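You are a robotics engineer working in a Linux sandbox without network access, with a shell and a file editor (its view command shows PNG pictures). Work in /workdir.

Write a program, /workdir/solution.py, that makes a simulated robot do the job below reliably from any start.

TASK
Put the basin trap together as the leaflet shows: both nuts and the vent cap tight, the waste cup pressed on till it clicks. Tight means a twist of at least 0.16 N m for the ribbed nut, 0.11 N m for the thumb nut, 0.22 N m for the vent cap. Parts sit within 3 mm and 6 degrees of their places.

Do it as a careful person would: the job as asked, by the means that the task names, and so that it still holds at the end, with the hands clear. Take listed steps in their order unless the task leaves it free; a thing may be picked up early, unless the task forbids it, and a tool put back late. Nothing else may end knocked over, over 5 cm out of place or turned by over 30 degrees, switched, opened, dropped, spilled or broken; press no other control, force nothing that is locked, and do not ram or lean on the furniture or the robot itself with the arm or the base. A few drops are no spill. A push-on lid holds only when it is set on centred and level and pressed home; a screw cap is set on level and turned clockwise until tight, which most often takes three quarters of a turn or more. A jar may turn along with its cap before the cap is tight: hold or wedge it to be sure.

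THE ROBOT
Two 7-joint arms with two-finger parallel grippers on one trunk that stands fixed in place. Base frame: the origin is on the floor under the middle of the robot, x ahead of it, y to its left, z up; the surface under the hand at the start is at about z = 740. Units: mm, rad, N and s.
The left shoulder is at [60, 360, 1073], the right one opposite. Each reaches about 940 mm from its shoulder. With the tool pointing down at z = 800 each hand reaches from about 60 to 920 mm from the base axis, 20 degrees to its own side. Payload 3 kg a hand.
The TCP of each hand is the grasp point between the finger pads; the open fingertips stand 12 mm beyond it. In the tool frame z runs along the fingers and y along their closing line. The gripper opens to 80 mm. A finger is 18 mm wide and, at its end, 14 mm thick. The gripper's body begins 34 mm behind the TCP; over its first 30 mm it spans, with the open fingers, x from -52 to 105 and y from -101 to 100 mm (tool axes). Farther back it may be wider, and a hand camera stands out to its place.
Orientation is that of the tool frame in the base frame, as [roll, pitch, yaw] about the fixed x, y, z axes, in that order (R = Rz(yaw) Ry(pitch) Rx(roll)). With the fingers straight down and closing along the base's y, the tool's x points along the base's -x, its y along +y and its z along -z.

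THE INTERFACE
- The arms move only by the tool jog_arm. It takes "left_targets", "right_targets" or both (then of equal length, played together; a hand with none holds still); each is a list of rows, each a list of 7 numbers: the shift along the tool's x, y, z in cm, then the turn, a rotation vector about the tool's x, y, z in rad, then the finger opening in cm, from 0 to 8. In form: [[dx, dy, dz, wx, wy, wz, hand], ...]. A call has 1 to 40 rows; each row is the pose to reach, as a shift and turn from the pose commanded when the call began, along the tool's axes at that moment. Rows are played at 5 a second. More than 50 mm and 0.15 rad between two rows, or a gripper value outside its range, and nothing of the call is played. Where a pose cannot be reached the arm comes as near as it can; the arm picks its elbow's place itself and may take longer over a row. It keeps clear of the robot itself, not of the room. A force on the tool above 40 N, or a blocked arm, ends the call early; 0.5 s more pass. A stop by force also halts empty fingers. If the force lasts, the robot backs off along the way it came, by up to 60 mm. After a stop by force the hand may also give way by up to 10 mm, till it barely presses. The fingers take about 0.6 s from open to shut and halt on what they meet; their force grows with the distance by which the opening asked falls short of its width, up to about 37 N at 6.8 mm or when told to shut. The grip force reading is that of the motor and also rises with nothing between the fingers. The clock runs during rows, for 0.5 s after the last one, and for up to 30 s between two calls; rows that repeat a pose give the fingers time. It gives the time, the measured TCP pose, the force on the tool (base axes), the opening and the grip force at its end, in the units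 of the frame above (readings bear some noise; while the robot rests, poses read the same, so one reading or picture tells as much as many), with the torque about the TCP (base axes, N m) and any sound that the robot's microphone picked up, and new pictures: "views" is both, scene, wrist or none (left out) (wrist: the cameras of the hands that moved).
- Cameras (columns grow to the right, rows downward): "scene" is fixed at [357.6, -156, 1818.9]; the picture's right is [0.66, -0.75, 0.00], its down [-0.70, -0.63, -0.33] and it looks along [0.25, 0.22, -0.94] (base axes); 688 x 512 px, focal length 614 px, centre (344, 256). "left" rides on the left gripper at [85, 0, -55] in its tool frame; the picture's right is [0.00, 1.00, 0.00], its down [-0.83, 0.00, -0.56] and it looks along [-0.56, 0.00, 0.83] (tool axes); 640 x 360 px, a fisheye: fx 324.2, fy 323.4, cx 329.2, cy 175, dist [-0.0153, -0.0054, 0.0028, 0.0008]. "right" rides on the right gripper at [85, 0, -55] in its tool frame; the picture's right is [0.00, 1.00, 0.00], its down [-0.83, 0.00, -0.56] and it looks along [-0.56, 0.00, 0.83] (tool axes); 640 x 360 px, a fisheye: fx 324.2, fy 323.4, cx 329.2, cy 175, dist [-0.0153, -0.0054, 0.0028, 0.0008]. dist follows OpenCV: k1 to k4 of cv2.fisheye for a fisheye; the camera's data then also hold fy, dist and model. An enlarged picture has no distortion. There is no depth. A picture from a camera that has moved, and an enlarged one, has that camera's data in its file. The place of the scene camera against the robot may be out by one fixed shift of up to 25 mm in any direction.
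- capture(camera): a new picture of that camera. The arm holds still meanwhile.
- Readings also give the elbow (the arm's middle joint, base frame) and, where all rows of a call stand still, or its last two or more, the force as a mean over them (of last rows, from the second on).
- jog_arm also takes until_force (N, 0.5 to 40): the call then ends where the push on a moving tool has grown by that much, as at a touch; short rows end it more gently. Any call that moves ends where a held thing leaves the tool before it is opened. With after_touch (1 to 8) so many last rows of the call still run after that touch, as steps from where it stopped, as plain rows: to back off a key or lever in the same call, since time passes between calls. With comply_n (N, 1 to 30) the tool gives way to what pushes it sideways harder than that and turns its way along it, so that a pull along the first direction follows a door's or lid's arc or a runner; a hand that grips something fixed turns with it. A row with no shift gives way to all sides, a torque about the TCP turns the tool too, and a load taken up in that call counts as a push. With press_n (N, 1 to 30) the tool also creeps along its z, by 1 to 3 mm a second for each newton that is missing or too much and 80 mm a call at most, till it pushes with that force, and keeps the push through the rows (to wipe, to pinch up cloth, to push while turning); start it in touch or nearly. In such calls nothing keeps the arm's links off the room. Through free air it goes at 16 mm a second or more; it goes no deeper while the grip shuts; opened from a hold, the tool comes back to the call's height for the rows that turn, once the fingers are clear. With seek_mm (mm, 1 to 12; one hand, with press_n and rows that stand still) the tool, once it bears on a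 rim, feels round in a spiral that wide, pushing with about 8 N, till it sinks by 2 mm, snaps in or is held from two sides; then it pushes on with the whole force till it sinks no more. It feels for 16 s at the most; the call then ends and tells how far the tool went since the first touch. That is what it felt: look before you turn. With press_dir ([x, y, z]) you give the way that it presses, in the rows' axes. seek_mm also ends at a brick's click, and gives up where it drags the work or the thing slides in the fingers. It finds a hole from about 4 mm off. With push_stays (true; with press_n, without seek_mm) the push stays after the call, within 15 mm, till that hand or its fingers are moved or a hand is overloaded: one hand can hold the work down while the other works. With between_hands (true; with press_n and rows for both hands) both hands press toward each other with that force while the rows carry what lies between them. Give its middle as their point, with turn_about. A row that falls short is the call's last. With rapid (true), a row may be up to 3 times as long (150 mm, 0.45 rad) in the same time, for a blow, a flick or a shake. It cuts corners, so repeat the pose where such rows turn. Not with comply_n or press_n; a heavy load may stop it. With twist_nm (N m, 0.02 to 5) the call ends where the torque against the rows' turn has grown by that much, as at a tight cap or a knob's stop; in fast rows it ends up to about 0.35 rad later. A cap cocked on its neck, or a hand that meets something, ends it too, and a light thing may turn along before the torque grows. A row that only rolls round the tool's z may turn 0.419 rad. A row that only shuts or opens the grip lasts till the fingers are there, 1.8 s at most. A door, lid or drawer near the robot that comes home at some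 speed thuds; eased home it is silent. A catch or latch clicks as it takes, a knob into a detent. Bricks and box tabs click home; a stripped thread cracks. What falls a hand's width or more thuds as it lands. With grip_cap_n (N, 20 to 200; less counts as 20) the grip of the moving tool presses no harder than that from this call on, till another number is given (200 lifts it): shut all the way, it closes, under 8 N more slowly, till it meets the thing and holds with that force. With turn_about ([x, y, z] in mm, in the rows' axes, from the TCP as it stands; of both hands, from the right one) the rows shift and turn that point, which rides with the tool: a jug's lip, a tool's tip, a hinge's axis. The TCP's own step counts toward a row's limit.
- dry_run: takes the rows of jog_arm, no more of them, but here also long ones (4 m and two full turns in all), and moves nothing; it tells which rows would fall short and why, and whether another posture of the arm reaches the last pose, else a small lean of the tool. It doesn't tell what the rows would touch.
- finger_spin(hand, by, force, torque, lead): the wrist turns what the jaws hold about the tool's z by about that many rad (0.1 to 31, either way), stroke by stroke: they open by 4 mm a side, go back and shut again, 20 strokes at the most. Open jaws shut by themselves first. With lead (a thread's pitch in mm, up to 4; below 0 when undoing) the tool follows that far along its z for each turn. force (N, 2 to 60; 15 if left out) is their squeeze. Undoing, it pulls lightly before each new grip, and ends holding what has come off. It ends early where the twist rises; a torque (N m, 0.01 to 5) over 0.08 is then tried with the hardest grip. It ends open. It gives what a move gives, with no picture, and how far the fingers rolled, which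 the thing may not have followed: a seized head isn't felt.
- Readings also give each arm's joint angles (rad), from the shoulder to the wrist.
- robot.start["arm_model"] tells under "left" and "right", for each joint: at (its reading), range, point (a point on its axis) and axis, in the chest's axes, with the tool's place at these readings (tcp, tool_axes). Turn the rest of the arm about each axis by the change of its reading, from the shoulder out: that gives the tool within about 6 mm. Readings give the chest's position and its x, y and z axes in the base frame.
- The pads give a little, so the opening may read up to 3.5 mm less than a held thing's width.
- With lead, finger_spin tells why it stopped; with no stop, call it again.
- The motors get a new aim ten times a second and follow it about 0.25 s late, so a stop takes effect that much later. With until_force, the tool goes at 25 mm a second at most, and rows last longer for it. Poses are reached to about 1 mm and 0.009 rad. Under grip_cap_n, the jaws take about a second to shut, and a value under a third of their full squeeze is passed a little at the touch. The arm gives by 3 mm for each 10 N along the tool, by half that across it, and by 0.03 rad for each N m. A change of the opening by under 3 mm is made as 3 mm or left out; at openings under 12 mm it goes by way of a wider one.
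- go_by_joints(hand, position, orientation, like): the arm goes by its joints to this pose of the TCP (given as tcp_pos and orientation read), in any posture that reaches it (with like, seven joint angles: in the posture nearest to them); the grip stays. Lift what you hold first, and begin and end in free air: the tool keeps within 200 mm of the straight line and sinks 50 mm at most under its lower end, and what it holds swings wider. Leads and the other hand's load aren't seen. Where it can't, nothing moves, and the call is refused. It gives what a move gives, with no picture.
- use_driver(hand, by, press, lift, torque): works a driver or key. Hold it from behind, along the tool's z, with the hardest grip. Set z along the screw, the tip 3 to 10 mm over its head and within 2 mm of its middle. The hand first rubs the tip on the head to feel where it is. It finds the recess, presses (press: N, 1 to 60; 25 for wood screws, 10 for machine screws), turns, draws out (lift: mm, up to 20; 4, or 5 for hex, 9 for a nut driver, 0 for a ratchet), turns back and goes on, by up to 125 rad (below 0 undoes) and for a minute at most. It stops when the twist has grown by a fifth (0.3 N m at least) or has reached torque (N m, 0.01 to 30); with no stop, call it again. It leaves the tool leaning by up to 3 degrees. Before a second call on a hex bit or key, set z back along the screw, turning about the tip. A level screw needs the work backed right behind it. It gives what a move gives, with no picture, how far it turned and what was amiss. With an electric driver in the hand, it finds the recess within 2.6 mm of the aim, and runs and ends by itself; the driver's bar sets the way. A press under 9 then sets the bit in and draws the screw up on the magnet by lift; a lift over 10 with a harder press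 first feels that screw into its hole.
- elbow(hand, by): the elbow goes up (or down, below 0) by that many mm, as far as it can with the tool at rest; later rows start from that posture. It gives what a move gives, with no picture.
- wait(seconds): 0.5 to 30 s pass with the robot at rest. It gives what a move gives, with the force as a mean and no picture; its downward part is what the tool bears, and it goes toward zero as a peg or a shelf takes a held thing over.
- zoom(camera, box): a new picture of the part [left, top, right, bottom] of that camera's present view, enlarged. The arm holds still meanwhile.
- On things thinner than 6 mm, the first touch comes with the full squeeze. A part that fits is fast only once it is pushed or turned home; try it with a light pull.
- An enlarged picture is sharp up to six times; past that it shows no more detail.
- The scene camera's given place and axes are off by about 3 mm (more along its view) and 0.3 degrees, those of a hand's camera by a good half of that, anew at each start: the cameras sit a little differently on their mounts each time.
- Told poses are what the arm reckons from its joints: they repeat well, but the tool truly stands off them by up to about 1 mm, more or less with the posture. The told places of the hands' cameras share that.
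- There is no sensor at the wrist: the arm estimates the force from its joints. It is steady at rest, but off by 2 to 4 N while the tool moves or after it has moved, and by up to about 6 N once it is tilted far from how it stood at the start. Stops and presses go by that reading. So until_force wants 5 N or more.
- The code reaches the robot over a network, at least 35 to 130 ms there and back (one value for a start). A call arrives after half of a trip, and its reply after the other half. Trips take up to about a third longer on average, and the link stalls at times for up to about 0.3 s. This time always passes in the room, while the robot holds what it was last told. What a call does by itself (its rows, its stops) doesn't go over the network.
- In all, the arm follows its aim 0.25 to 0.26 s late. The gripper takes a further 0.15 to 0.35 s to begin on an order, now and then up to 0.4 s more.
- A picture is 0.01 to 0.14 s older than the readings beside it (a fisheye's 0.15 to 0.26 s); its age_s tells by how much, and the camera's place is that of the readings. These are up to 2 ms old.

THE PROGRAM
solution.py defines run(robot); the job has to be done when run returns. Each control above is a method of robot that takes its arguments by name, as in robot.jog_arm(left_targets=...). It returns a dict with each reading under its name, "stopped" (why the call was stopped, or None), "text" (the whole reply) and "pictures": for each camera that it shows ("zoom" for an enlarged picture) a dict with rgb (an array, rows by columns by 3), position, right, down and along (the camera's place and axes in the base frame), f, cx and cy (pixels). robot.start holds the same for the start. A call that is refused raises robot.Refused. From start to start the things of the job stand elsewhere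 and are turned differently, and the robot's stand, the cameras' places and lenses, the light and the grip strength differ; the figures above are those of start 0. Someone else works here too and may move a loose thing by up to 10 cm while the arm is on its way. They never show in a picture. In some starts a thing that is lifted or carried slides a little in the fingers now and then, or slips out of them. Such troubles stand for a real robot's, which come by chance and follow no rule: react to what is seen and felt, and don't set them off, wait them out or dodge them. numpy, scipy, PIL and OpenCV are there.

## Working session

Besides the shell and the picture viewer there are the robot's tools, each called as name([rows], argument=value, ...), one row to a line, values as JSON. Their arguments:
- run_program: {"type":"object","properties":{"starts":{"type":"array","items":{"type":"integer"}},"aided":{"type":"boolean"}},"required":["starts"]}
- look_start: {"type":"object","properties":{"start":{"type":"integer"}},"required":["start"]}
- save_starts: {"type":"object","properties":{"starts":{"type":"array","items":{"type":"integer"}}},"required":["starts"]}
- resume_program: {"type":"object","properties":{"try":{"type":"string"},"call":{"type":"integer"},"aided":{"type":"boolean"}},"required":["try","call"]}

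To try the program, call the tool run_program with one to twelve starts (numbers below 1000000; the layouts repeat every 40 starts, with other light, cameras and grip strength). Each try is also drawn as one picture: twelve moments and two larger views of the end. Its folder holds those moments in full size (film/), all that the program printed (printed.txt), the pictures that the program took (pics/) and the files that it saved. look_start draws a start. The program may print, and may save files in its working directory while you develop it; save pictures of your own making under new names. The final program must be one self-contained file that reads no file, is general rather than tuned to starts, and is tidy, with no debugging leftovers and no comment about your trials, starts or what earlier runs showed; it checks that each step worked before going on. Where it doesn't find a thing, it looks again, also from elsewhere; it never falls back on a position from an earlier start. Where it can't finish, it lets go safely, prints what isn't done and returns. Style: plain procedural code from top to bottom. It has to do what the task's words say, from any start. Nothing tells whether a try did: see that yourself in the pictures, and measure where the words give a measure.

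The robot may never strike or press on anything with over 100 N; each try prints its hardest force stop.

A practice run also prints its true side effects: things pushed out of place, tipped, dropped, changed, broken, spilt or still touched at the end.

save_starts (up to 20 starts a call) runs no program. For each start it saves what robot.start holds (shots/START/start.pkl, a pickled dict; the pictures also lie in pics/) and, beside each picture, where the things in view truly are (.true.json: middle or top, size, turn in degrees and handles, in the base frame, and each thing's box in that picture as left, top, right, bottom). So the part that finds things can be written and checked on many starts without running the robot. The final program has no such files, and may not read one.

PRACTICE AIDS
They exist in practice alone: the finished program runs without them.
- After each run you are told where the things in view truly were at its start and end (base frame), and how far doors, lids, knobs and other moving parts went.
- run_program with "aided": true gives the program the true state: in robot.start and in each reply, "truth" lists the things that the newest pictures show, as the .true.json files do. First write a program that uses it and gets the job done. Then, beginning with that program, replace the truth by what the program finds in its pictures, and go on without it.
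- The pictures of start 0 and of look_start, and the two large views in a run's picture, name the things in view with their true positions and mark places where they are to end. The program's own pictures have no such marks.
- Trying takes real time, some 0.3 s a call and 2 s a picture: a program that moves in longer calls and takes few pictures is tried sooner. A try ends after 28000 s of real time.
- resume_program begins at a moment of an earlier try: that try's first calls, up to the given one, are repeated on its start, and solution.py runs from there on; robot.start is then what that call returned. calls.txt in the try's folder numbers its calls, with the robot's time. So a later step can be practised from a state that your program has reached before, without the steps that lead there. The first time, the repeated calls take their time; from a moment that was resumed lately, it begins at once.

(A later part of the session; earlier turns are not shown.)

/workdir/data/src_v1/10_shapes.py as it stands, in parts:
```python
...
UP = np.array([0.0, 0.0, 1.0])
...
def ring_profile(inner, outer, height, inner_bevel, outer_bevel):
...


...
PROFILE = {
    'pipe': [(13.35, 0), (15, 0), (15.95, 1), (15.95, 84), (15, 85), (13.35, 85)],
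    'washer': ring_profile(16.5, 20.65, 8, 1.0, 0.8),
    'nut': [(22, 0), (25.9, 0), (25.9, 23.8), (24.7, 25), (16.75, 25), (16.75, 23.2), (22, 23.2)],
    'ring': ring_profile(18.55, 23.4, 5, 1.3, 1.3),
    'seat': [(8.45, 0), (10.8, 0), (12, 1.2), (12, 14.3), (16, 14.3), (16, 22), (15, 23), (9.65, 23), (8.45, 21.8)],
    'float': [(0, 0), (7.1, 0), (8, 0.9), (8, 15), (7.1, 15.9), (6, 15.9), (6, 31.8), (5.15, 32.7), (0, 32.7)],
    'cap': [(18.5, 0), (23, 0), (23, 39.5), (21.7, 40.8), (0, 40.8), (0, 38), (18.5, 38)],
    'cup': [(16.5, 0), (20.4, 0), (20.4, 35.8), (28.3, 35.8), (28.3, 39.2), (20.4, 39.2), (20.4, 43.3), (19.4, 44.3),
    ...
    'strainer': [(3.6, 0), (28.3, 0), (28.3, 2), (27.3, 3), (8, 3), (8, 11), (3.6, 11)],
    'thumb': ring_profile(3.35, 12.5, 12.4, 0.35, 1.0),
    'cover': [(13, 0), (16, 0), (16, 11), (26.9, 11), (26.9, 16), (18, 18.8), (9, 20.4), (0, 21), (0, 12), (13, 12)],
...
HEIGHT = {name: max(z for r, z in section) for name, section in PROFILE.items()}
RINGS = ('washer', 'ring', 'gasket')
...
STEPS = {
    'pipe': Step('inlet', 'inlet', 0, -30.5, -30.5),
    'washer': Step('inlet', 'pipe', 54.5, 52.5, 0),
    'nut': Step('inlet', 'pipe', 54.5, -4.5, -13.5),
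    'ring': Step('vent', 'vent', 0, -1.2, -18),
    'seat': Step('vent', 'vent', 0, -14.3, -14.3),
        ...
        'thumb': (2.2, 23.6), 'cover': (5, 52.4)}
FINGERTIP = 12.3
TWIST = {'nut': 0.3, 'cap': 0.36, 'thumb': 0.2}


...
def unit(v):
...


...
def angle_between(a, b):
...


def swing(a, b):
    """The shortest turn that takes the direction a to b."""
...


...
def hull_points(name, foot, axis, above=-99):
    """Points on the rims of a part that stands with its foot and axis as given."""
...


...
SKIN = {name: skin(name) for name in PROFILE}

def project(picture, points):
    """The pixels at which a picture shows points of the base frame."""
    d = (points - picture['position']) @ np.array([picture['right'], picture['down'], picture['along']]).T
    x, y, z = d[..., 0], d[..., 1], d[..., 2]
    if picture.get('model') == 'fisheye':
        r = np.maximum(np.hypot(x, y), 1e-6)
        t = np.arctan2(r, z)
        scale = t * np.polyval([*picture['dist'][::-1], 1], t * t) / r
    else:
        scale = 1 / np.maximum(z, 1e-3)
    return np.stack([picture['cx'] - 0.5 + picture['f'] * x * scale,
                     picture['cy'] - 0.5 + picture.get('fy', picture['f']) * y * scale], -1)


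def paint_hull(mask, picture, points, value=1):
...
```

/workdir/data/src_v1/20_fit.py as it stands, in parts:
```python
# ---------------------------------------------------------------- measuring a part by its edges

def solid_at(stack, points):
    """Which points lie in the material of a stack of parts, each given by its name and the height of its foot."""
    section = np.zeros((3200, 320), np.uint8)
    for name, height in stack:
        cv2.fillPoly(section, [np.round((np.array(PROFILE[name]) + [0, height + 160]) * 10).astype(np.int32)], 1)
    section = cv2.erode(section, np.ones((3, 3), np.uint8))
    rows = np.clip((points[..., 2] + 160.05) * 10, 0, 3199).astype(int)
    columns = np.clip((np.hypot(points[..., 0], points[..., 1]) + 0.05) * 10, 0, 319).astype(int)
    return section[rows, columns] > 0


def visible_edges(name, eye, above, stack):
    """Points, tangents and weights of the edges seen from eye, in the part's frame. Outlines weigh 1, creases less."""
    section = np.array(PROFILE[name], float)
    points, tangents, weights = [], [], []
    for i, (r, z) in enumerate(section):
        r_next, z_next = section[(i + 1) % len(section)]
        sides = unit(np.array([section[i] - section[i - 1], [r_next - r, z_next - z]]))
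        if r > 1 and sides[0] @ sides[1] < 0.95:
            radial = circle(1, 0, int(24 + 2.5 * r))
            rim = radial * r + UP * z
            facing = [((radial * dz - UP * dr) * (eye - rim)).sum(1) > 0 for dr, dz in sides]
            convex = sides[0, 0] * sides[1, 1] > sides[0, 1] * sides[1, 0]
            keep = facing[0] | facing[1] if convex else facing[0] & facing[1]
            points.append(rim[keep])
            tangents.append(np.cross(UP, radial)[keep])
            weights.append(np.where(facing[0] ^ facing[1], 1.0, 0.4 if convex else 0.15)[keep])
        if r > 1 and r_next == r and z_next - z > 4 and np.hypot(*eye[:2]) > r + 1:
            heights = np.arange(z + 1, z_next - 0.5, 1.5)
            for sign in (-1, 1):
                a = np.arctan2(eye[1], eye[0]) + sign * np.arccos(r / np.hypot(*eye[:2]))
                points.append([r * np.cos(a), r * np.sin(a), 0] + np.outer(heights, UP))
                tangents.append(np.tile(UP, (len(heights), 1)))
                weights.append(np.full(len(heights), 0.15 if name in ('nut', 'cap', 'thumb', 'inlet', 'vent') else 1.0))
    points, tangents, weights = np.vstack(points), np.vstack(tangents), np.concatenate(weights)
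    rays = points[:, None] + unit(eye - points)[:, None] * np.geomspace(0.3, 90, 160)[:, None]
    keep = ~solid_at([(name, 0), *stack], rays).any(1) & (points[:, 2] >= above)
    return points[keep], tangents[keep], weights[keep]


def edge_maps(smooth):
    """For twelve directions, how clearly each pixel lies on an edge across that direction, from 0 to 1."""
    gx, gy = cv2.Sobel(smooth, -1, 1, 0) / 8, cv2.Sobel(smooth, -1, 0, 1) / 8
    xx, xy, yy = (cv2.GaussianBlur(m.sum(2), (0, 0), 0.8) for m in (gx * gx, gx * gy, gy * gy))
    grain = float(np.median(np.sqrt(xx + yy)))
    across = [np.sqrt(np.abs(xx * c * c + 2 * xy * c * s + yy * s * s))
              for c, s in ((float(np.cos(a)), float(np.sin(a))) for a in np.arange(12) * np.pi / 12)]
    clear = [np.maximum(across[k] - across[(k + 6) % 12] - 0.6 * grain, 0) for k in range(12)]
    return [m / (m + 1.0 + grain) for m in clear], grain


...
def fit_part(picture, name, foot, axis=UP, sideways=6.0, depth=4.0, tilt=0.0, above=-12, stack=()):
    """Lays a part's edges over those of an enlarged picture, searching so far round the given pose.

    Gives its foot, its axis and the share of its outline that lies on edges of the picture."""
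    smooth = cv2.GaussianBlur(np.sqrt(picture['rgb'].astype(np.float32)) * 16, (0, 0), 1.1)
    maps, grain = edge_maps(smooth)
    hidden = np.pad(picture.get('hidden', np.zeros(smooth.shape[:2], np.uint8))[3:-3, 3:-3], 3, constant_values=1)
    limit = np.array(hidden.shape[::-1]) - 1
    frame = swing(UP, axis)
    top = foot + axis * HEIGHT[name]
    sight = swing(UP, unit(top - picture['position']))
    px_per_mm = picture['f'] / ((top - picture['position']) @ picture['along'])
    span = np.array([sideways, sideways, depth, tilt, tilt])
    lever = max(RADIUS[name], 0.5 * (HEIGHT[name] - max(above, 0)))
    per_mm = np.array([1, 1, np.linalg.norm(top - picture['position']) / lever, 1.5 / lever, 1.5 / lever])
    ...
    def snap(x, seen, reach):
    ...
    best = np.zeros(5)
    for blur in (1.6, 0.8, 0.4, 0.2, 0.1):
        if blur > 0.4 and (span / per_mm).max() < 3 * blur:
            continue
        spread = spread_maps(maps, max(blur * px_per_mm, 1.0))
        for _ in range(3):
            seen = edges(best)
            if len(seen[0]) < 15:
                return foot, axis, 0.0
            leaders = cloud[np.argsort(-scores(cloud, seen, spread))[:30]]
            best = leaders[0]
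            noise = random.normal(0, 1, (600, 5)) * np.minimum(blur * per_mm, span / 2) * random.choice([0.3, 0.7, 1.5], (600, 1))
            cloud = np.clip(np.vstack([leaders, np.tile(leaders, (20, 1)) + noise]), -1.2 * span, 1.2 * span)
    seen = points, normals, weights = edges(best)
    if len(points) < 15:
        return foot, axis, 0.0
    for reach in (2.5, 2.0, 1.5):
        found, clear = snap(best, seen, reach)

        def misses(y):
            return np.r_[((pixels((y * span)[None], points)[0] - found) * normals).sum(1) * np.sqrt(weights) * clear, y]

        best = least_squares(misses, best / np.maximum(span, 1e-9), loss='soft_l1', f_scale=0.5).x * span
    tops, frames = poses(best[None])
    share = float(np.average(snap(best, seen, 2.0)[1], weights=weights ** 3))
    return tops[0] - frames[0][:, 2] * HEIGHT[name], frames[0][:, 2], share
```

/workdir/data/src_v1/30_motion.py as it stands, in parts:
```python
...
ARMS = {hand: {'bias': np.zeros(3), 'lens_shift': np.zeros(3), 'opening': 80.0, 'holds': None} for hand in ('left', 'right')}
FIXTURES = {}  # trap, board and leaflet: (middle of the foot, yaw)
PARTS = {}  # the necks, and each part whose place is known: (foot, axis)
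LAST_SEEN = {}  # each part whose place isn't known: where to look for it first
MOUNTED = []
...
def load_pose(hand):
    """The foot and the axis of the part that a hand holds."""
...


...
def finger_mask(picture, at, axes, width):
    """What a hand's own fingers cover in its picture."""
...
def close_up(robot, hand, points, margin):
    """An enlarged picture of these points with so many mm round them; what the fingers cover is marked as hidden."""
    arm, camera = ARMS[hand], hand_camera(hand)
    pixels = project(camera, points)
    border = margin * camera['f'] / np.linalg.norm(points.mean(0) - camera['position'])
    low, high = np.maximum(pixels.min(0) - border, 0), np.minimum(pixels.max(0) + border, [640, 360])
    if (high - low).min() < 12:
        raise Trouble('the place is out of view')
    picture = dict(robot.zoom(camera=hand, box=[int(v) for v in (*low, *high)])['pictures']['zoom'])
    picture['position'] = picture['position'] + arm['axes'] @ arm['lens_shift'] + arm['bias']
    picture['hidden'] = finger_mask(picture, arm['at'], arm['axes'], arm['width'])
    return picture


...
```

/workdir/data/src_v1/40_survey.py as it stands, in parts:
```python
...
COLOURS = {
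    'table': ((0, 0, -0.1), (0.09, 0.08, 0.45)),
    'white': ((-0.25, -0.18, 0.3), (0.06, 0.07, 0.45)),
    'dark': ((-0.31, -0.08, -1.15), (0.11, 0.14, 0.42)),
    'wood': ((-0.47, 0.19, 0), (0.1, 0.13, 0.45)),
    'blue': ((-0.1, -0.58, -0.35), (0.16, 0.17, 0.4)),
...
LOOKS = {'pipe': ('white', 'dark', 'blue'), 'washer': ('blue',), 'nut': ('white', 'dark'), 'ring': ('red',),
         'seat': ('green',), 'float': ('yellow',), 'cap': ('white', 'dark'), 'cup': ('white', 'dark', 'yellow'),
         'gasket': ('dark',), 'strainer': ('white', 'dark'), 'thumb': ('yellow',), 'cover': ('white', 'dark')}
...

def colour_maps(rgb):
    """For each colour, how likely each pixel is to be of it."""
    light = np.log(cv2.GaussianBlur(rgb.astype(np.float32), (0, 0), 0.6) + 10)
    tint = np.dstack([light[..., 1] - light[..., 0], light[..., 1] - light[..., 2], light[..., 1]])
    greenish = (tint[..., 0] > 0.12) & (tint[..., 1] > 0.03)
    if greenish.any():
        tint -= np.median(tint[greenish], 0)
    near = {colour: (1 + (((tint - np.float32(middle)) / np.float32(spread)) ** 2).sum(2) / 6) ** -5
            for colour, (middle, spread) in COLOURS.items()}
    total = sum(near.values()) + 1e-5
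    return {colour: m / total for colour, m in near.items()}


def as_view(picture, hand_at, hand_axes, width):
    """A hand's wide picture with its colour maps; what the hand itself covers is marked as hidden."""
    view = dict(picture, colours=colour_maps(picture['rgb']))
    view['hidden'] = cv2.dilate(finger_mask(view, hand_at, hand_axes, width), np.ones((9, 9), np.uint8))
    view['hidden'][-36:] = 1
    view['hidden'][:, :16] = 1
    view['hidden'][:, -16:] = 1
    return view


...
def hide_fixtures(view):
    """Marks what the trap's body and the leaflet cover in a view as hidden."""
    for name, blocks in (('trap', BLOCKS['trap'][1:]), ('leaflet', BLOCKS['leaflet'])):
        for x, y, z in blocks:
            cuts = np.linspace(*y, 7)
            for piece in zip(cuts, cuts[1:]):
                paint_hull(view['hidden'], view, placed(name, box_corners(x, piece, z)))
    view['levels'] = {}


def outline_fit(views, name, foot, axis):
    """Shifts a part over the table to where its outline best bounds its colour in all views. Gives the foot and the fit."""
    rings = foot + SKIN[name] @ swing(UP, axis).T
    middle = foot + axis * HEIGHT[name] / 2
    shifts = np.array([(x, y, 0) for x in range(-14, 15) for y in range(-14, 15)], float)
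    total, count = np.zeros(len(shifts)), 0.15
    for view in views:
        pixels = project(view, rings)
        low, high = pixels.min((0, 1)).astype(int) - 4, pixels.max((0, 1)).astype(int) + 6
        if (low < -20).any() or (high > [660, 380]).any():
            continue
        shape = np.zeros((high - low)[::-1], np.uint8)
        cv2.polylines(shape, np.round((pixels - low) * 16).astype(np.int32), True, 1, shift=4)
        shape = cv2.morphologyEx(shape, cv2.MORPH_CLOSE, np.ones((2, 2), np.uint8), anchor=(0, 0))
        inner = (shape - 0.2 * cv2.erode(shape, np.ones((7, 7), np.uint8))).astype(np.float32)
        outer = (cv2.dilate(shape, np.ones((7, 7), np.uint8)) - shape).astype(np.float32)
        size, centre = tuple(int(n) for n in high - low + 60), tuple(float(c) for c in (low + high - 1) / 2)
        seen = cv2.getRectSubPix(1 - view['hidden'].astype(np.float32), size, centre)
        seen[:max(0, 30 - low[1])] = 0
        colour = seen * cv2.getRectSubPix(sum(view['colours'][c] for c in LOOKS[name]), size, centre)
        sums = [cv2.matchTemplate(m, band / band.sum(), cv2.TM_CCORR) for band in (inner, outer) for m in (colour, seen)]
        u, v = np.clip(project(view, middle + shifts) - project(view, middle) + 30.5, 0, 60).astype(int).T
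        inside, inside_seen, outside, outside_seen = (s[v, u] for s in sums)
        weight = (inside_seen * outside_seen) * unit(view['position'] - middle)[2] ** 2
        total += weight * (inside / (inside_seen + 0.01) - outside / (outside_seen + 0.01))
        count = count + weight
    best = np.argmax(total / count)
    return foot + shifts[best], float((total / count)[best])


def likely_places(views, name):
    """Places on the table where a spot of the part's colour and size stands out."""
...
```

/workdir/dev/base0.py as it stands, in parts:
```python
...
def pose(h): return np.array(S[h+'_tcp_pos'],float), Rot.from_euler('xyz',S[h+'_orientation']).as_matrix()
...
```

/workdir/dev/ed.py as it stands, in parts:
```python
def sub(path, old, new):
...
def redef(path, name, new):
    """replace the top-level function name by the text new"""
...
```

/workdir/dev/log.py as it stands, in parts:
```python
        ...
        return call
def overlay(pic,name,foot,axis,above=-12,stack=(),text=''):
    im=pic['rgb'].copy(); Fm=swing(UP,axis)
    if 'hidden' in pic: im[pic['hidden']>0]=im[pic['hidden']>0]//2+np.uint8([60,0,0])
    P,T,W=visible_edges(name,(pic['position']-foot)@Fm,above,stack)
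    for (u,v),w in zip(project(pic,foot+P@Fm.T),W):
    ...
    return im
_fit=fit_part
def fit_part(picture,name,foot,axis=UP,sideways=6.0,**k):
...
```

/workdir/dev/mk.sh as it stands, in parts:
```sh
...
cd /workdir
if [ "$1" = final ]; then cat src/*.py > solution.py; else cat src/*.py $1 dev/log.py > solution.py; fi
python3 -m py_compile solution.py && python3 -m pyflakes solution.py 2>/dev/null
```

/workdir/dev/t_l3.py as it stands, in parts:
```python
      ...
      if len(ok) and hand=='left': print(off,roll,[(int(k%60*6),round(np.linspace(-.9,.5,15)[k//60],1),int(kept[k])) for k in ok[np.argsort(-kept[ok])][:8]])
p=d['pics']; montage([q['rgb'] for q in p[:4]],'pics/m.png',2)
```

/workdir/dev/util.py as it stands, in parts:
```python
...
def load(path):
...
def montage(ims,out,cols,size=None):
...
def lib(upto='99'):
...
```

```bash
cd /workdir; python3 - <<'EOF'
import sys; sys.path.insert(0,'dev')
from ed import sub, redef
# ---- shapes
sub('10',"""    'pipe': [(13.35, 0), (15, 0), (15.95, 1), (15.95, 84), (15, 85), (13.35, 85)],""",
"""    'pipe': [(13.35, 0), (15, 0), (15.95, 1), (15.95, 56.1), (16, 56.1), (16, 62), (15.95, 62), (15.95, 84), (15, 85), (13.35, 85)],""")
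sub('10',"""[(8.45, 0), (10.8, 0), (12, 1.2), (12, 14.3), (16, 14.3), (16, 22), (15, 23), (9.65, 23), (8.45, 21.8)],""",
"""[(0, 0), (10.8, 0), (12, 1.2), (12, 14.3), (15.95, 14.3), (15.95, 22), (14.95, 23), (9.65, 23), (8.45, 21.8),
             (8.45, 3), (0, 3)],""")
sub('10',"[(18.5, 0), (23, 0), (23, 39.5), (21.7, 40.8), (0, 40.8), (0, 38), (18.5, 38)]","[(18.35, 0), (22.75, 0), (22.75, 39.5), (21.5, 40.8), (0, 40.8), (0, 38), (18.35, 38)]")
sub('10',"ring_profile(3.35, 12.5, 12.4, 0.35, 1.0)","ring_profile(3.35, 12.35, 12.4, 0.35, 1.0)")
sub('10',"""FINGERTIP = 12.3
TWIST = {'nut': 0.3, 'cap': 0.36, 'thumb': 0.2}
""","""# A part that has fallen over is gripped where it is widest, so far over its foot.
WAIST = {'pipe': 60, 'nut': 15, 'seat': 18, 'float': 14, 'cap': 22, 'cup': 37.5, 'strainer': 3, 'thumb': 9, 'cover': 13.5}
# The twist to which the threads are turned (N m), well over what counts as tight, and their pitch.
THREADS = {'nut': (0.3, 3), 'cap': (0.36, 3), 'thumb': (0.2, 1)}
FINGERTIP = 12.3
PALM = 34.0
""")
sub('10',"""def project(picture, points):""",'''def resting_tilts(name):
    """For each degree of tilt, the tilt (rad) at which a part comes to rest when it is let go so on the table."""
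    rims, tilts = SKIN[name][:, 0], np.radians(np.arange(181))
    radii = np.hypot(rims[:, 0], rims[:, 1])
    middle = np.average(rims[:, 2], weights=radii)
    height = (np.outer(np.sin(tilts), radii) + np.outer(np.cos(tilts), middle - rims[:, 2])).max(1)
    lower = np.array([max(k - 7, 0) + height[max(k - 7, 0):k + 8].argmin() for k in range(181)])
    for _ in range(6):
        lower = lower[lower]
    return tilts[lower]


RESTS = {name: resting_tilts(name) for name in STEPS}


def tilt_of(axis):
    return angle_between(axis, UP)


def upright(axis):
    return tilt_of(axis) < 0.15


def leaning(tilt, towards):
    """The axis of a part that is tilted so far in this direction."""
    return np.array([np.sin(tilt) * np.cos(towards), np.sin(tilt) * np.sin(towards), np.cos(tilt)])


def middle_of(name, foot, axis):
    return foot + axis * HEIGHT[name] / 2


def laid(name, place, axis):
    """The foot of a part with this axis that lies on the level of a place, with its middle over it."""
    foot = place - axis * HEIGHT[name] / 2
    return foot + UP * (place[2] - hull_points(name, foot, axis)[:, 2].min())


def project(picture, points):''')

# ---- fit
redef('20','solid_at','''
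def in_sight(points, eye, stack):
    """Which points are seen from eye past a stack of parts, each given by its name and the height of its foot."""
    section = np.zeros((3200, 320), np.uint8)
    for name, height in stack:
        cv2.fillPoly(section, [np.round((np.array(PROFILE[name]) + [0, height + 160]) * 10).astype(np.int32)], 1)
    section = cv2.erode(section, np.ones((3, 3), np.uint8))
    rays = points[:, None] + unit(eye - points)[:, None] * np.geomspace(0.3, 90, 160)[:, None]
    rows = np.clip((rays[..., 2] + 160.05) * 10, 0, 3199).astype(int)
    columns = np.clip((np.hypot(rays[..., 0], rays[..., 1]) + 0.05) * 10, 0, 319).astype(int)
    return ~section[rows, columns].any(1)
''')
sub('20',"""    rays = points[:, None] + unit(eye - points)[:, None] * np.geomspace(0.3, 90, 160)[:, None]
    keep = ~solid_at([(name, 0), *stack], rays).any(1) & (points[:, 2] >= above)
""","""    keep = in_sight(points, eye, [(name, 0), *stack]) & (points[:, 2] >= above)
""")
sub('20',"""# ---------------------------------------------------------------- measuring a part by its edges
""","""# ---------------------------------------------------------------- measuring a part by its edges

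# A measured pose, the share of the part's outline that lies on edges of the picture, and how much more of all its
# edges is borne out than not.
Fit = namedtuple('Fit', 'foot axis share support')

""")
sub('20','''searching so far round the given pose.

    Gives its foot, its axis and the share of its outline that lies on edges of the picture."""''','''searching so far round the given pose."""''')
s=open('src/20_fit.py').read().replace("return foot, axis, 0.0","return Fit(foot, axis, 0.0, -99.0)"); open('src/20_fit.py','w').write(s)
sub('20',"""    share = float(np.average(snap(best, seen, 2.0)[1], weights=weights ** 3))
    return tops[0] - frames[0][:, 2] * HEIGHT[name], frames[0][:, 2], share
""","""    axis, clear = frames[0][:, 2], snap(best, seen, 2.0)[1]
    return Fit(tops[0] - axis * HEIGHT[name], axis, np.average(clear, weights=weights ** 3), weights @ (clear - 0.6))
""")
sub('20',"""    smooth = cv2.GaussianBlur(np.sqrt(picture['rgb'].astype(np.float32)) * 16, (0, 0), 1.1)
    maps, grain = edge_maps(smooth)
""","""    if 'edges' not in picture:
        picture['edges'] = edge_maps(picture['rgb'])
    smooth, maps, grain = picture['edges']
""")
sub('20',"""def edge_maps(smooth):
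    \"\"\"For twelve directions, how clearly each pixel lies on an edge across that direction, from 0 to 1.\"\"\"
""","""def edge_maps(rgb):
    \"\"\"The smoothed picture; for twelve directions, how clearly each pixel lies on an edge across it (0 to 1); the grain.\"\"\"
    smooth = cv2.GaussianBlur(np.sqrt(rgb.astype(np.float32)) * 16, (0, 0), 1.1)
""")
sub('20',"return [m / (m + 1.0 + grain) for m in clear], grain","return smooth, [m / (m + 1.0 + grain) for m in clear], grain")
sub('20',"np.pad(picture.get('hidden', np.zeros(smooth.shape[:2], np.uint8))[3:-3, 3:-3]","np.pad(picture['hidden'][3:-3, 3:-3]")

# ---- motion
sub('30',"""    picture['hidden'] = finger_mask(picture, arm['at'], arm['axes'], arm['width'])
    return picture""","""    picture['hidden'] = finger_mask(picture, arm['at'], arm['axes'], arm['width'])
    return picture""")
redef('30','measure','''
def stack_under(name, foot):
    """The neck and the mounted parts that share this part's place, each with the height of its foot over this one's."""
    return [(other, PARTS[other][0][2] - foot[2]) for other in ('inlet', 'vent', *MOUNTED)
            if other != name and np.linalg.norm((PARTS[other][0] - foot)[:2]) < 10]


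def measure(robot, hand, name, foot, axis=UP, sideways=3.0, above=-12, **search):
    """The fit of a part or a neck to an enlarged picture."""
    holds = ARMS[hand]['holds']
    picture = close_up(robot, hand, hull_points(name, foot, axis, above), sideways + 3)
    if holds and holds['name'] != name:
        paint_hull(picture['hidden'], picture, hull_points(holds['name'], *load_pose(hand)))
    return fit_part(picture, name, foot, axis, sideways, above=above, stack=stack_under(name, foot), **search)
''')

# ---- survey
redef('40','colour_maps','''
def tint_of(rgb):
    light = np.log(cv2.GaussianBlur(rgb.astype(np.float32), (0, 0), 0.6) + 10)
    return np.dstack([light[..., 1] - light[..., 0], light[..., 1] - light[..., 2], light[..., 1]])


def table_tint(rgb):
    """The tint that the green table top has in a wide picture."""
    tint = tint_of(rgb)
    greenish = (tint[..., 0] > 0.12) & (tint[..., 1] > 0.03)
    return np.median(tint[greenish] if greenish.any() else tint.reshape(-1, 3), 0)


def colour_maps(rgb, table):
    """For each colour, how likely each pixel is to be of it."""
    tint = tint_of(rgb) - table
    near = {colour: (1 + (((tint - np.float32(middle)) / np.float32(spread)) ** 2).sum(2) / 6) ** -5
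            for colour, (middle, spread) in COLOURS.items()}
    total = sum(near.values()) + 1e-5
    return {colour: m / total for colour, m in near.items()}


def colour_share(picture, table, name, fit):
    """How much of what a close picture should show of a part has the part's colour."""
    frame = swing(UP, fit.axis)
    points = SKIN[name].reshape(-1, 3)[::3]
    points = points[in_sight(points, (picture['position'] - fit.foot) @ frame, [(name, 0), *stack_under(name, fit.foot)])]
    small = cv2.resize(picture['rgb'], None, fx=0.25, fy=0.25, interpolation=cv2.INTER_AREA)
    colours = colour_maps(small, table)
    u, v = np.clip(project(picture, fit.foot + points @ frame.T) / 4, 0, np.array(small.shape[1::-1]) - 1).astype(int).T
    shown = picture['hidden'][4 * v, 4 * u] == 0
    return sum(colours[colour][v, u] for colour in LOOKS[name]) @ shown / (shown.sum() + 1)
''')
sub('40',"colours=colour_maps(picture['rgb']))","colours=colour_maps(picture['rgb'], table_tint(picture['rgb'])))")
sub('40','''    """Marks what the trap's body and the leaflet cover in a view as hidden."""
''','''    """Marks what the trap's body, the parts on it and the leaflet cover in a view as hidden."""
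    for name in MOUNTED:
        paint_hull(view['hidden'], view, hull_points(name, *PARTS[name]))
''')
sub('40',"    middle = foot + axis * HEIGHT[name] / 2\n    shifts","    middle = middle_of(name, foot, axis)\n    shifts")
s=open('src/40_survey.py').read().rstrip('\n')+'''


def likely_poses(views, name):
    """For each spot of the views that may be this part, standing or fallen, its poses there; the likeliest come first."""
    axes = [leaning(tilt, towards) for tilt in set(RESTS[name][:45 if name in RINGS else None])
            for towards in (np.radians(np.arange(0, 360, 30)) if np.sin(tilt) > 0.1 else [0])]
    others = [middle_of(other, *PARTS[other]) for other in STEPS if other in PARTS and other not in LAST_SEEN]
    spots = []
    for place in likely_places(views, name):
        if all(np.linalg.norm((place - other)[:2]) > 19 for other in others):
            poses = []
            for axis in axes:
                foot, fit = outline_fit(views, name, laid(name, place, axis), axis)
                foot, fit = outline_fit(views, name, foot, axis) if fit > 0.2 else (foot, fit)
                if all(np.linalg.norm((middle_of(name, foot, axis) - other)[:2]) > 19 for other in others):
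                    poses.append((foot, axis, fit))
            spots.append(sorted(poses, key=lambda pose: -pose[2]))
    return sorted((poses for poses in spots if poses and poses[0][2] > 0.25), key=lambda poses: -poses[0][2])


'''
open('src/40_survey.py','w').write(s)
EOF
cat > dev/t_fall.py <<'EOF'
import sys,glob,pickle,time; sys.path.insert(0,'dev')
from util import *; import cv2
L=lib('40'); globals().update(L)
np.set_printoptions(suppress=True,linewidth=220,precision=2)
src=open('dev/log.py').read(); exec(src[src.index('def overlay'):src.index('_fit=fit_part')])
def view(r,k):
    p,at,axes,w=pickle.load(open('runs/%s/view_%03d.pkl'%(r,k),'rb')); p['rgb']=cv2.imdecode(p['rgb'],1); v=as_view(p,at,axes,w); hide_fixtures(v); return v
ims=[]
for r in ('025_start17','026_start11'):
    for i,rec in enumerate(pickle.load(open('runs/%s/drops.pkl'%r,'rb'))):
        name=rec['name']; FIXTURES.update(rec['fix']); PARTS.clear(); PARTS.update(rec['parts']); t0=time.time()
        if not rec['zooms']: continue
        V=[view(r,k) for k in rec['views']]; spots=likely_poses(V,name)
        print(name,rec['truth']['centre'],rec['truth']['tilt'],'%.1fs'%(time.time()-t0),[(middle_of(name,*s[0][:2])[:2].round().tolist(),round(np.degrees(tilt_of(s[0][1]))),round(s[0][2],2)) for s in spots[:3]])
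        S=min(spots,key=lambda s:np.linalg.norm(middle_of(name,*s[0][:2])-rec['truth']['centre']))
        print('    wide',[(round(np.degrees(tilt_of(a))),round(np.degrees(np.arctan2(a[1],a[0]))),round(f,2)) for _,a,f in S[:6]])
        for pic in rec['zooms']:
            pic['rgb']=cv2.imdecode(pic['rgb'],1); pic['hidden']=cv2.imdecode(pic['hidden'],0); t0=time.time()
            G=[(f,a) for f,a,_ in S[:3]]; G+=[(f+a*HEIGHT[name],-a) for f,a in G]; G+=[(f,a) for f,a,_ in S[3:] if abs(a[2])>.99]
            F=[fit_part(pic,name,f,a,sideways=8,depth=4,tilt=0.3*(abs(a[2])<.99)) for f,a in G]
            F.sort(key=lambda f:-f.support)
            print('    ',' | '.join('%3d %4d %.2f %3.0f'%(np.degrees(tilt_of(f.axis)),np.degrees(np.arctan2(f.axis[1],f.axis[0])),f.share,f.support) for f in F),'col %.2f'%colour_share(pic,table_tint(V[0]['rgb']),name,F[0]),middle_of(name,*F[0][:2]).round(),'%.1fs'%(time.time()-t0))
            if rec['truth']['tilt']>5: ims.append(overlay(pic,name,F[0].foot,F[0].axis))
montage(ims,'pics/m.png',4,320)
EOF
python3 dev/t_fall.py
```

```text
cap [489.0, -382.0, 761.0] 0 0.9s [([490.0, -382.0], 180, 0.78), ([320.0, -608.0], 90, 0.26)]
    wide [(180, 0, 0.78), (0, 0, 0.78), (90, -30, 0.69), (90, 0, 0.69), (90, 150, 0.69), (90, 180, 0.69)]
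       0    0 0.98  46 |   0    0 0.98  46 | 180   53 0.72  13 | 180   53 0.72  13 |  89  146 0.43 -20 |  90  -34 0.46 -26 col 0.94 [ 489. -383.  760.] 1.4s
       0    0 0.99  44 |   0    0 0.99  44 | 180   53 0.72  12 | 180   53 0.72  12 |  68  157 0.58  -8 |  88  -26 0.40 -31 col 0.94 [ 489. -383.  760.] 1.3s
cap [362.0, -506.0, 760.0] 180 0.8s [([364.0, -507.0], 0, 0.63), ([320.0, -606.0], 90, 0.25)]
    wide [(0, 0, 0.63), (180, 0, 0.62), (90, 120, 0.55), (90, -60, 0.54), (90, -90, 0.53), (90, 90, 0.53)]
       0    0 0.96  30 |   0    0 0.96  30 | 180   53 0.79  25 | 180   53 0.79  25 |  76  -68 0.63  -4 |  92  121 0.52 -11 col 0.95 [ 362. -508.  761.] 1.2s
       0    0 0.95  27 |   0    0 0.95  27 | 180   53 0.81  26 | 180   53 0.81  26 |  63  115 0.66  -5 |  94  -49 0.53 -18 col 0.94 [ 362. -508.  761.] 1.3s
nut [447.0, 361.0, 753.0] 0 0.9s [([448.0, 361.0], 0, 0.57), ([558.0, 306.0], 90, 0.42), ([621.0, 665.0], 90, 0.34)]
    wide [(0, 0, 0.57), (180, 0, 0.56), (90, 120, 0.46), (90, -60, 0.45), (90, -30, 0.44), (90, 150, 0.44)]
       0    0 0.98  84 |   0    0 0.98  84 | 180   53 0.56 -16 | 180   53 0.56 -16 |  77  135 0.47 -40 |  97  -44 0.34 -50 col 0.95 [447. 359. 753.] 1.6s
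       0    0 0.95  83 |   0    0 0.95  83 | 180   53 0.58  -9 | 180   53 0.58  -9 |  98  124 0.34 -24 |  89  -70 0.42 -34 col 0.92 [447. 359. 753.] 1.5s
nut [410.0, 398.0, 753.0] 0 0.9s [([411.0, 398.0], 0, 0.58), ([559.0, 306.0], 90, 0.44), ([538.0, 666.0], 90, 0.31)]
    wide [(0, 0, 0.58), (180, 0, 0.57), (90, 150, 0.42), (90, 120, 0.42), (90, 0, 0.42), (90, -60, 0.41)]
       0    0 0.96  81 |   0    0 0.96  81 |  96  146 0.47 -31 | 108  -39 0.42 -45 | 180   53 0.28 -77 | 180   53 0.28 -77 col 0.94 [410. 396. 753.] 1.6s
       0    0 0.94  80 |   0    0 0.94  80 | 180   53 0.57 -12 | 180   53 0.57 -12 |  91  -36 0.37 -22 |  88  142 0.36 -43 col 0.94 [410. 396. 753.] 1.5s
nut [475.0, 357.0, 752.0] 180 0.9s [([477.0, 357.0], 180, 0.67), ([557.0, 306.0], 90, 0.44), ([537.0, 666.0], 90, 0.3)]
    wide [(180, 0, 0.67), (0, 0, 0.6), (90, 120, 0.38), (90, -60, 0.38), (90, 180, 0.37), (90, 150, 0.37)]
     180   53 0.91  53 | 180   53 0.91  53 |   0    0 0.56 -11 |   0    0 0.56 -11 | 116  129 0.41 -34 |  64  -64 0.37 -38 col 0.94 [476. 355. 752.] 1.6s
     180   53 0.94  58 | 180   53 0.94  58 |   0    0 0.62   1 |   0    0 0.62   1 |  74  -59 0.37 -23 |  96  120 0.39 -36 col 0.91 [476. 356. 752.] 1.6s
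cover [405.0, -252.0, 751.0] 0 0.4s [([406.0, -253.0], 0, 0.82), ([565.0, 338.0], 0, 0.34), ([549.0, 310.0], 0, 0.33)]
    wide [(0, 0, 0.82), (177, 0, 0.75)]
       0    0 0.96  41 |   3  180 0.76  20 | 180   53 0.62  -4 | 176    0 0.47 -32 col 0.91 [ 405. -254.  751.] 0.8s
       0    0 0.98  43 | 180   53 0.70  15 |   3  180 0.66   7 | 176    0 0.52 -29 col 0.92 [ 405. -254.  751.] 0.9s
cover [397.0, -129.0, 751.0] 0 0.4s [([398.0, -130.0], 0, 0.78), ([565.0, 336.0], 0, 0.39)]
    wide [(0, 0, 0.78), (177, 0, 0.72)]
       0    0 0.97  42 |   3  180 0.74  18 | 180   53 0.61  -5 | 176    0 0.50 -27 col 0.91 [ 397. -131.  751.] 0.9s
       0    0 0.96  41 |   3  180 0.68  10 | 180   53 0.66   8 | 176    0 0.50 -34 col 0.92 [ 397. -131.  751.] 0.8s
cover [393.0, -53.0, 738.0] 83 0.3s [([565.0, 333.0], 0, 0.39), ([554.0, 313.0], 177, 0.34)]
    wide [(177, 0, 0.34), (0, 0, 0.34)]
     176    0 0.00 -99 |   0    0 0.00 -99 |   3 -180 0.00 -99 | 180 -180 0.00 -99 col 0.00 [554. 313. 750.] 0.1s
     176    0 0.00 -99 |   0    0 0.00 -99 |   3 -180 0.00 -99 | 180 -180 0.00 -99 col 0.16 [554. 313. 750.] 0.1s
pipe [507.0, 47.0, 756.0] 90 0.7s [([511.0, 49.0], 90, 0.46), ([514.0, 42.0], 90, 0.4), ([588.0, 760.0], 90, 0.33)]
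    wide [(90, -90, 0.46), (90, 90, 0.46), (180, 0, 0.44), (0, 0, 0.43), (90, 120, 0.41), (90, -60, 0.41)]
      90  -77 1.00  91 |  90  -77 1.00  90 |  89  102 0.88  56 |  91  100 0.83  44 |   0    0 0.27 -87 |   0    0 0.27 -87 | 180   53 0.26 -96 col 0.90 [506.  46. 756.] 1.8s
cup [496.0, 311.0, 767.0] 77 1.5s [([496.0, 311.0], 78, 0.67), ([504.0, 69.0], 0, 0.51), ([509.0, 28.0], 78, 0.39)]
    wide [(78, 0, 0.67), (0, 0, 0.59), (133, 0, 0.57), (133, -30, 0.57), (133, 180, 0.56), (78, 180, 0.55)]
      77   -4 0.95  73 | 145  -32 0.43 -43 | 180   53 0.22 -89 | 102  174 0.32 -92 |  50  153 0.29 -123 |   0    0 0.24 -129 col 0.75 [495. 310. 768.] 2.0s
      77   -4 0.98 134 | 117 -161 0.45 -38 | 112   -8 0.41 -52 | 180   53 0.31 -64 |   0    0 0.41 -73 |  56  167 0.35 -89 col 0.84 [495. 310. 767.] 2.0s
cap [430.0, 97.0, 763.0] 90 0.8s [([430.0, 98.0], 90, 0.66), ([505.0, 67.0], 90, 0.47), ([510.0, 26.0], 90, 0.37)]
    wide [(90, -90, 0.66), (90, 90, 0.65), (90, 180, 0.63), (90, 0, 0.63), (90, -120, 0.6), (90, 60, 0.6)]
      89   82 0.99  41 |  89   82 0.99  41 |  91  -97 0.80  18 |  91  -97 0.80  18 |  95  174 0.57  -6 |  82   -1 0.60  -7 |   0    0 0.47 -23 | 180   53 0.38 -38 col 0.97 [429.  96. 763.] 1.5s
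      89   82 0.99  40 |  89   82 0.99  40 |  88  -97 0.71   9 |  88  -97 0.71   9 |  68  170 0.63   1 | 108   -8 0.41 -16 |   0    0 0.36 -34 | 180   53 0.35 -41 col 0.94 [429.  97. 763.] 1.6s
nut [412.0, 353.0, 753.0] 0 0.8s [([413.0, 353.0], 0, 0.64), ([501.0, 71.0], 90, 0.54), ([515.0, 24.0], 0, 0.34)]
    wide [(0, 0, 0.64), (180, 0, 0.62), (90, -60, 0.41), (90, 120, 0.41), (90, 150, 0.4), (90, -30, 0.4)]
       0    0 0.98  82 |   0    0 0.98  82 | 180   53 0.56 -15 | 180   53 0.56 -15 |  97  -43 0.39 -45 |  97  127 0.36 -49 col 0.94 [412. 352. 753.] 1.5s
       0    0 0.98  83 |   0    0 0.98  83 | 180   53 0.58 -11 | 180   53 0.58 -11 | 102  121 0.35 -24 |  96  -71 0.38 -43 col 0.91 [411. 352. 753.] 1.4s
nut [411.0, 430.0, 753.0] 0 0.8s [([412.0, 431.0], 0, 0.61), ([502.0, 73.0], 90, 0.54), ([623.0, 760.0], 90, 0.34)]
    wide [(0, 0, 0.61), (180, 0, 0.58), (90, 150, 0.42), (90, -30, 0.42), (90, -60, 0.41), (90, 120, 0.41)]
       0    0 0.96  79 |   0    0 0.96  79 | 180   53 0.56 -15 | 180   53 0.56 -15 | 108  -35 0.47 -40 |  61  160 0.40 -48 col 0.93 [411. 429. 753.] 1.6s
       0    0 0.95  77 |   0    0 0.95  77 | 180   53 0.56 -14 | 180   53 0.56 -14 |  92  -30 0.31 -28 |  87  147 0.34 -37 col 0.91 [410. 429. 752.] 1.4s
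```

```bash
cd /workdir; cat > /tmp/t.py <<'EOF'
exec(open('dev/t_fall.py').read().split('ims=[]')[0])
D=pickle.load(open('runs/025_start17/drops.pkl','rb')); ims=[]
for i,c in ((2,[362,-508,740.]),(5,[476,355,740.])):
  rec=D[i]; name=rec['name']
  for pic in rec['zooms'][:1]:
    pic['rgb']=cv2.imdecode(pic['rgb'],1); pic['hidden']=cv2.imdecode(pic['hidden'],0)
    f=fit_part(pic,name,laid(name,np.array(c),-UP),-UP,sideways=8,depth=4); print(f)
    ims.append(overlay(pic,name,f.foot,f.axis,above=-99))
    side=unit(np.cross(pic['position']-f.foot,UP)); r=np.arange(14,27,.25)
    for sg in (1,-1):
        px=project(pic,f.foot+sg*np.outer(r,side)).round().astype(int); print(pic['rgb'][px[:,1],px[:,0],0])
montage(ims,'pics/m.png',2)
EOF
python3 /tmp/t.py
```

```text
Fit(foot=array([ 362.46, -507.91,  779.62]), axis=array([ 0.,  0., -1.]), share=np.float64(0.7948088087313692), support=np.float64(24.405339697003363))
[ 68  68  68  72  75  74  77  80  82  83  86  89  86  93  99 104 109 119 142 148 150 150 149 189 194 196 194 200 195 195 195 192 194 204 217 166  72  74  73  73  75  72  73  75  77  74  74  77  75  73  75  74]
[ 93  95  94  96  95  94  96  99 107 109 116 115 123 131 136 142 146 158 192 190 192 189 192 195 192 192 196 191 193 194 196 195 198 196 171 165  55  59  57  60  62  60  63  62  66  59  60  62  58  62  63  63]
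Fit(foot=array([475.99, 355.44, 764.39]), axis=array([ 0.,  0., -1.]), share=np.float64(0.9100943916062278), support=np.float64(52.760091051459305))
[120 118 117 116 115 114 118 116 111 109 109 108 108 106 110 109 107 108 110 114 115 121 121 126 131 135 140 143 153 156 204 213 212 215 215 224 238 236 237 240 239 240 238 237 240 239 229 230 224 225  90  76]
[110 110 110 110 110 110 109 111 111 112 112 114 114 113 115 118 119 122 126 126 131 133 136 140 146 149 155 169 170 179 202 218 217 219 220 221 232 233 233 232 233 232 232 232 231 235 223 198 108  61  60  60]
```

View /workdir/pics/m.png

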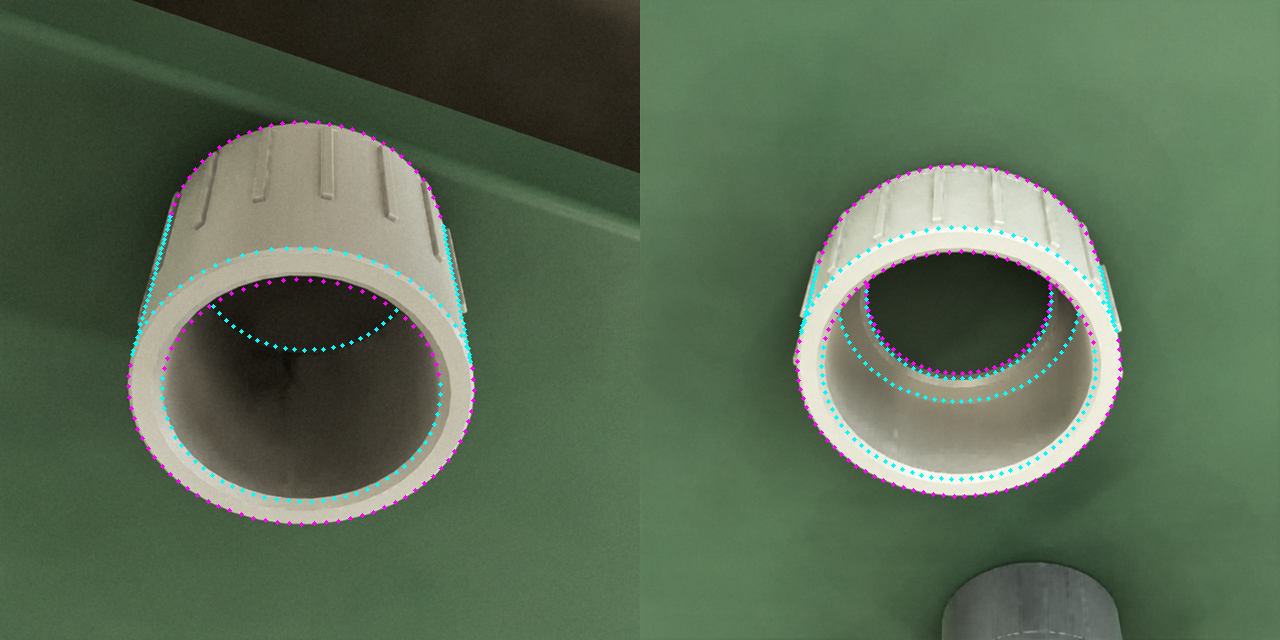

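```bash
cd /workdir; python3 - <<'EOF'
import sys; sys.path.insert(0,'dev')
from ed import sub, redef
sub('10',"[(18.35, 0), (22.75, 0), (22.75, 39.5), (21.5, 40.8), (0, 40.8), (0, 38), (18.35, 38)]","[(19.65, 0), (22.75, 0), (22.75, 39.5), (21.5, 40.8), (0, 40.8), (0, 38), (18.4, 38), (18.4, 1.25)]")
sub('10',"[(22, 0), (25.9, 0), (25.9, 23.8), (24.7, 25), (16.75, 25), (16.75, 23.2), (22, 23.2)]","[(22.7, 0), (25.9, 0), (25.9, 23.8), (24.7, 25), (16.75, 25), (16.75, 22.5), (21.4, 22.5), (21.4, 1.3)]")
sub('10',"max(k - 7, 0) + height[max(k - 7, 0):k + 8].argmin() for k in range(181)])\n    for _ in range(6):","max(k - 3, 0) + height[max(k - 3, 0):k + 4].argmin() for k in range(181)])\n    for _ in range(7):")
EOF
python3 dev/t_fall.py | grep -A3 -E "^(cap|nut|cover).* (180|83|90) [0-9.]*s" | cut -c1-190; python3 -c "
import sys; sys.path.insert(0,'dev')
from util import *
L=lib('10')
print({n:np.degrees(np.unique(r)).round().tolist() for n,r in L['RESTS'].items()})"
```

```text
cap [362.0, -506.0, 760.0] 180 0.7s [([364.0, -507.0], 0, 0.63), ([320.0, -606.0], 90, 0.25)]
    wide [(0, 0, 0.63), (180, 0, 0.62), (90, 120, 0.55), (90, -60, 0.54), (90, -90, 0.53), (90, 90, 0.53)]
     180   53 0.98  62 | 180   53 0.98  62 |   0    0 0.96  30 |   0    0 0.96  30 |  76  -68 0.63  -4 |  92  121 0.52 -11 col 0.95 [ 362. -508.  760.] 1.2s
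     180   53 0.99  59 | 180   53 0.99  59 |   0    0 0.95  27 |   0    0 0.95  27 |  63  115 0.66  -5 |  92  -67 0.40 -37 col 0.95 [ 362. -508.  760.] 1.3s
--
nut [475.0, 357.0, 752.0] 180 0.7s [([477.0, 357.0], 180, 0.67), ([557.0, 306.0], 90, 0.44), ([537.0, 666.0], 90, 0.3)]
    wide [(180, 0, 0.67), (0, 0, 0.6), (90, 120, 0.38), (90, -60, 0.38), (90, 180, 0.37), (90, 150, 0.37)]
     180   53 0.97  86 | 180   53 0.97  86 |   0    0 0.55 -14 |   0    0 0.55 -14 |  64  -64 0.37 -32 | 115  123 0.35 -43 col 0.94 [476. 356. 752.] 1.4s
     180   53 0.99  85 | 180   53 0.99  85 |   0    0 0.63   3 |   0    0 0.63   3 |  74  -62 0.53  -8 |  89  116 0.44 -32 col 0.91 [476. 356. 753.] 1.4s
--
cover [393.0, -53.0, 738.0] 83 0.6s [([552.0, 313.0], 90, 0.46), ([552.0, 314.0], 90, 0.45), ([385.0, -69.0], 90, 0.3)]
    wide [(90, 120, 0.3), (90, -60, 0.27), (90, -30, 0.26), (90, 150, 0.24), (90, -90, 0.24), (90, 90, 0.21)]
      94  164 0.08 -50 |  66  107 0.16 -50 |  68  107 0.14 -54 |  66  -26 0.05 -57 |   0    0 0.07 -60 |  97  -50 0.04 -73 | 104  -54 0.05 -97 | 176    0 0.03 -124 col 0.00 [388. -61. 762.] 
      83  -71 0.09 -50 |  87   -4 0.20 -52 |   0    0 0.12 -54 |  85  -33 0.14 -56 |  95  175 0.12 -72 | 118  126 0.13 -80 | 119  126 0.13 -81 | 176    0 0.10 -110 col 0.05 [385. -58. 763.] 
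--
cap [430.0, 97.0, 763.0] 90 0.8s [([430.0, 98.0], 90, 0.66), ([505.0, 67.0], 90, 0.47), ([510.0, 26.0], 90, 0.37)]
    wide [(90, -90, 0.66), (90, 90, 0.65), (90, 180, 0.63), (90, 0, 0.63), (90, -120, 0.6), (90, 60, 0.6)]
      89   82 0.99  41 |  89   82 0.99  41 |  90  -97 0.79  16 |  90  -97 0.79  16 |  95  174 0.57  -6 |  82   -1 0.60  -7 |   0    0 0.47 -23 | 180   53 0.36 -54 col 0.96 [429.  96. 763.] 1
      89   82 0.99  40 |  89   82 0.99  40 |  88  -96 0.72  22 |  88  -96 0.72  22 |  68  170 0.61  -2 | 108   -8 0.41 -16 |   0    0 0.36 -34 | 180   53 0.31 -58 col 0.93 [429.  97. 763.] 1
{'pipe': [0.0, 90.0, 180.0], 'washer': [0.0, 90.0, 180.0], 'nut': [0.0, 90.0, 180.0], 'ring': [0.0, 90.0, 180.0], 'seat': [0.0, 45.0, 73.0, 180.0], 'float': [0.0, 90.0, 96.0, 180.0], 'cap': [0.0, 90.0, 180.0], 'cup': [0.0, 78.0, 133.0, 180.0], 'gasket': [0.0, 90.0, 180.0], 'strainer': [0.0, 180.0], 'thumb': [0.0, 90.0, 180.0], 'cover': [0.0, 90.0, 177.0]}
```

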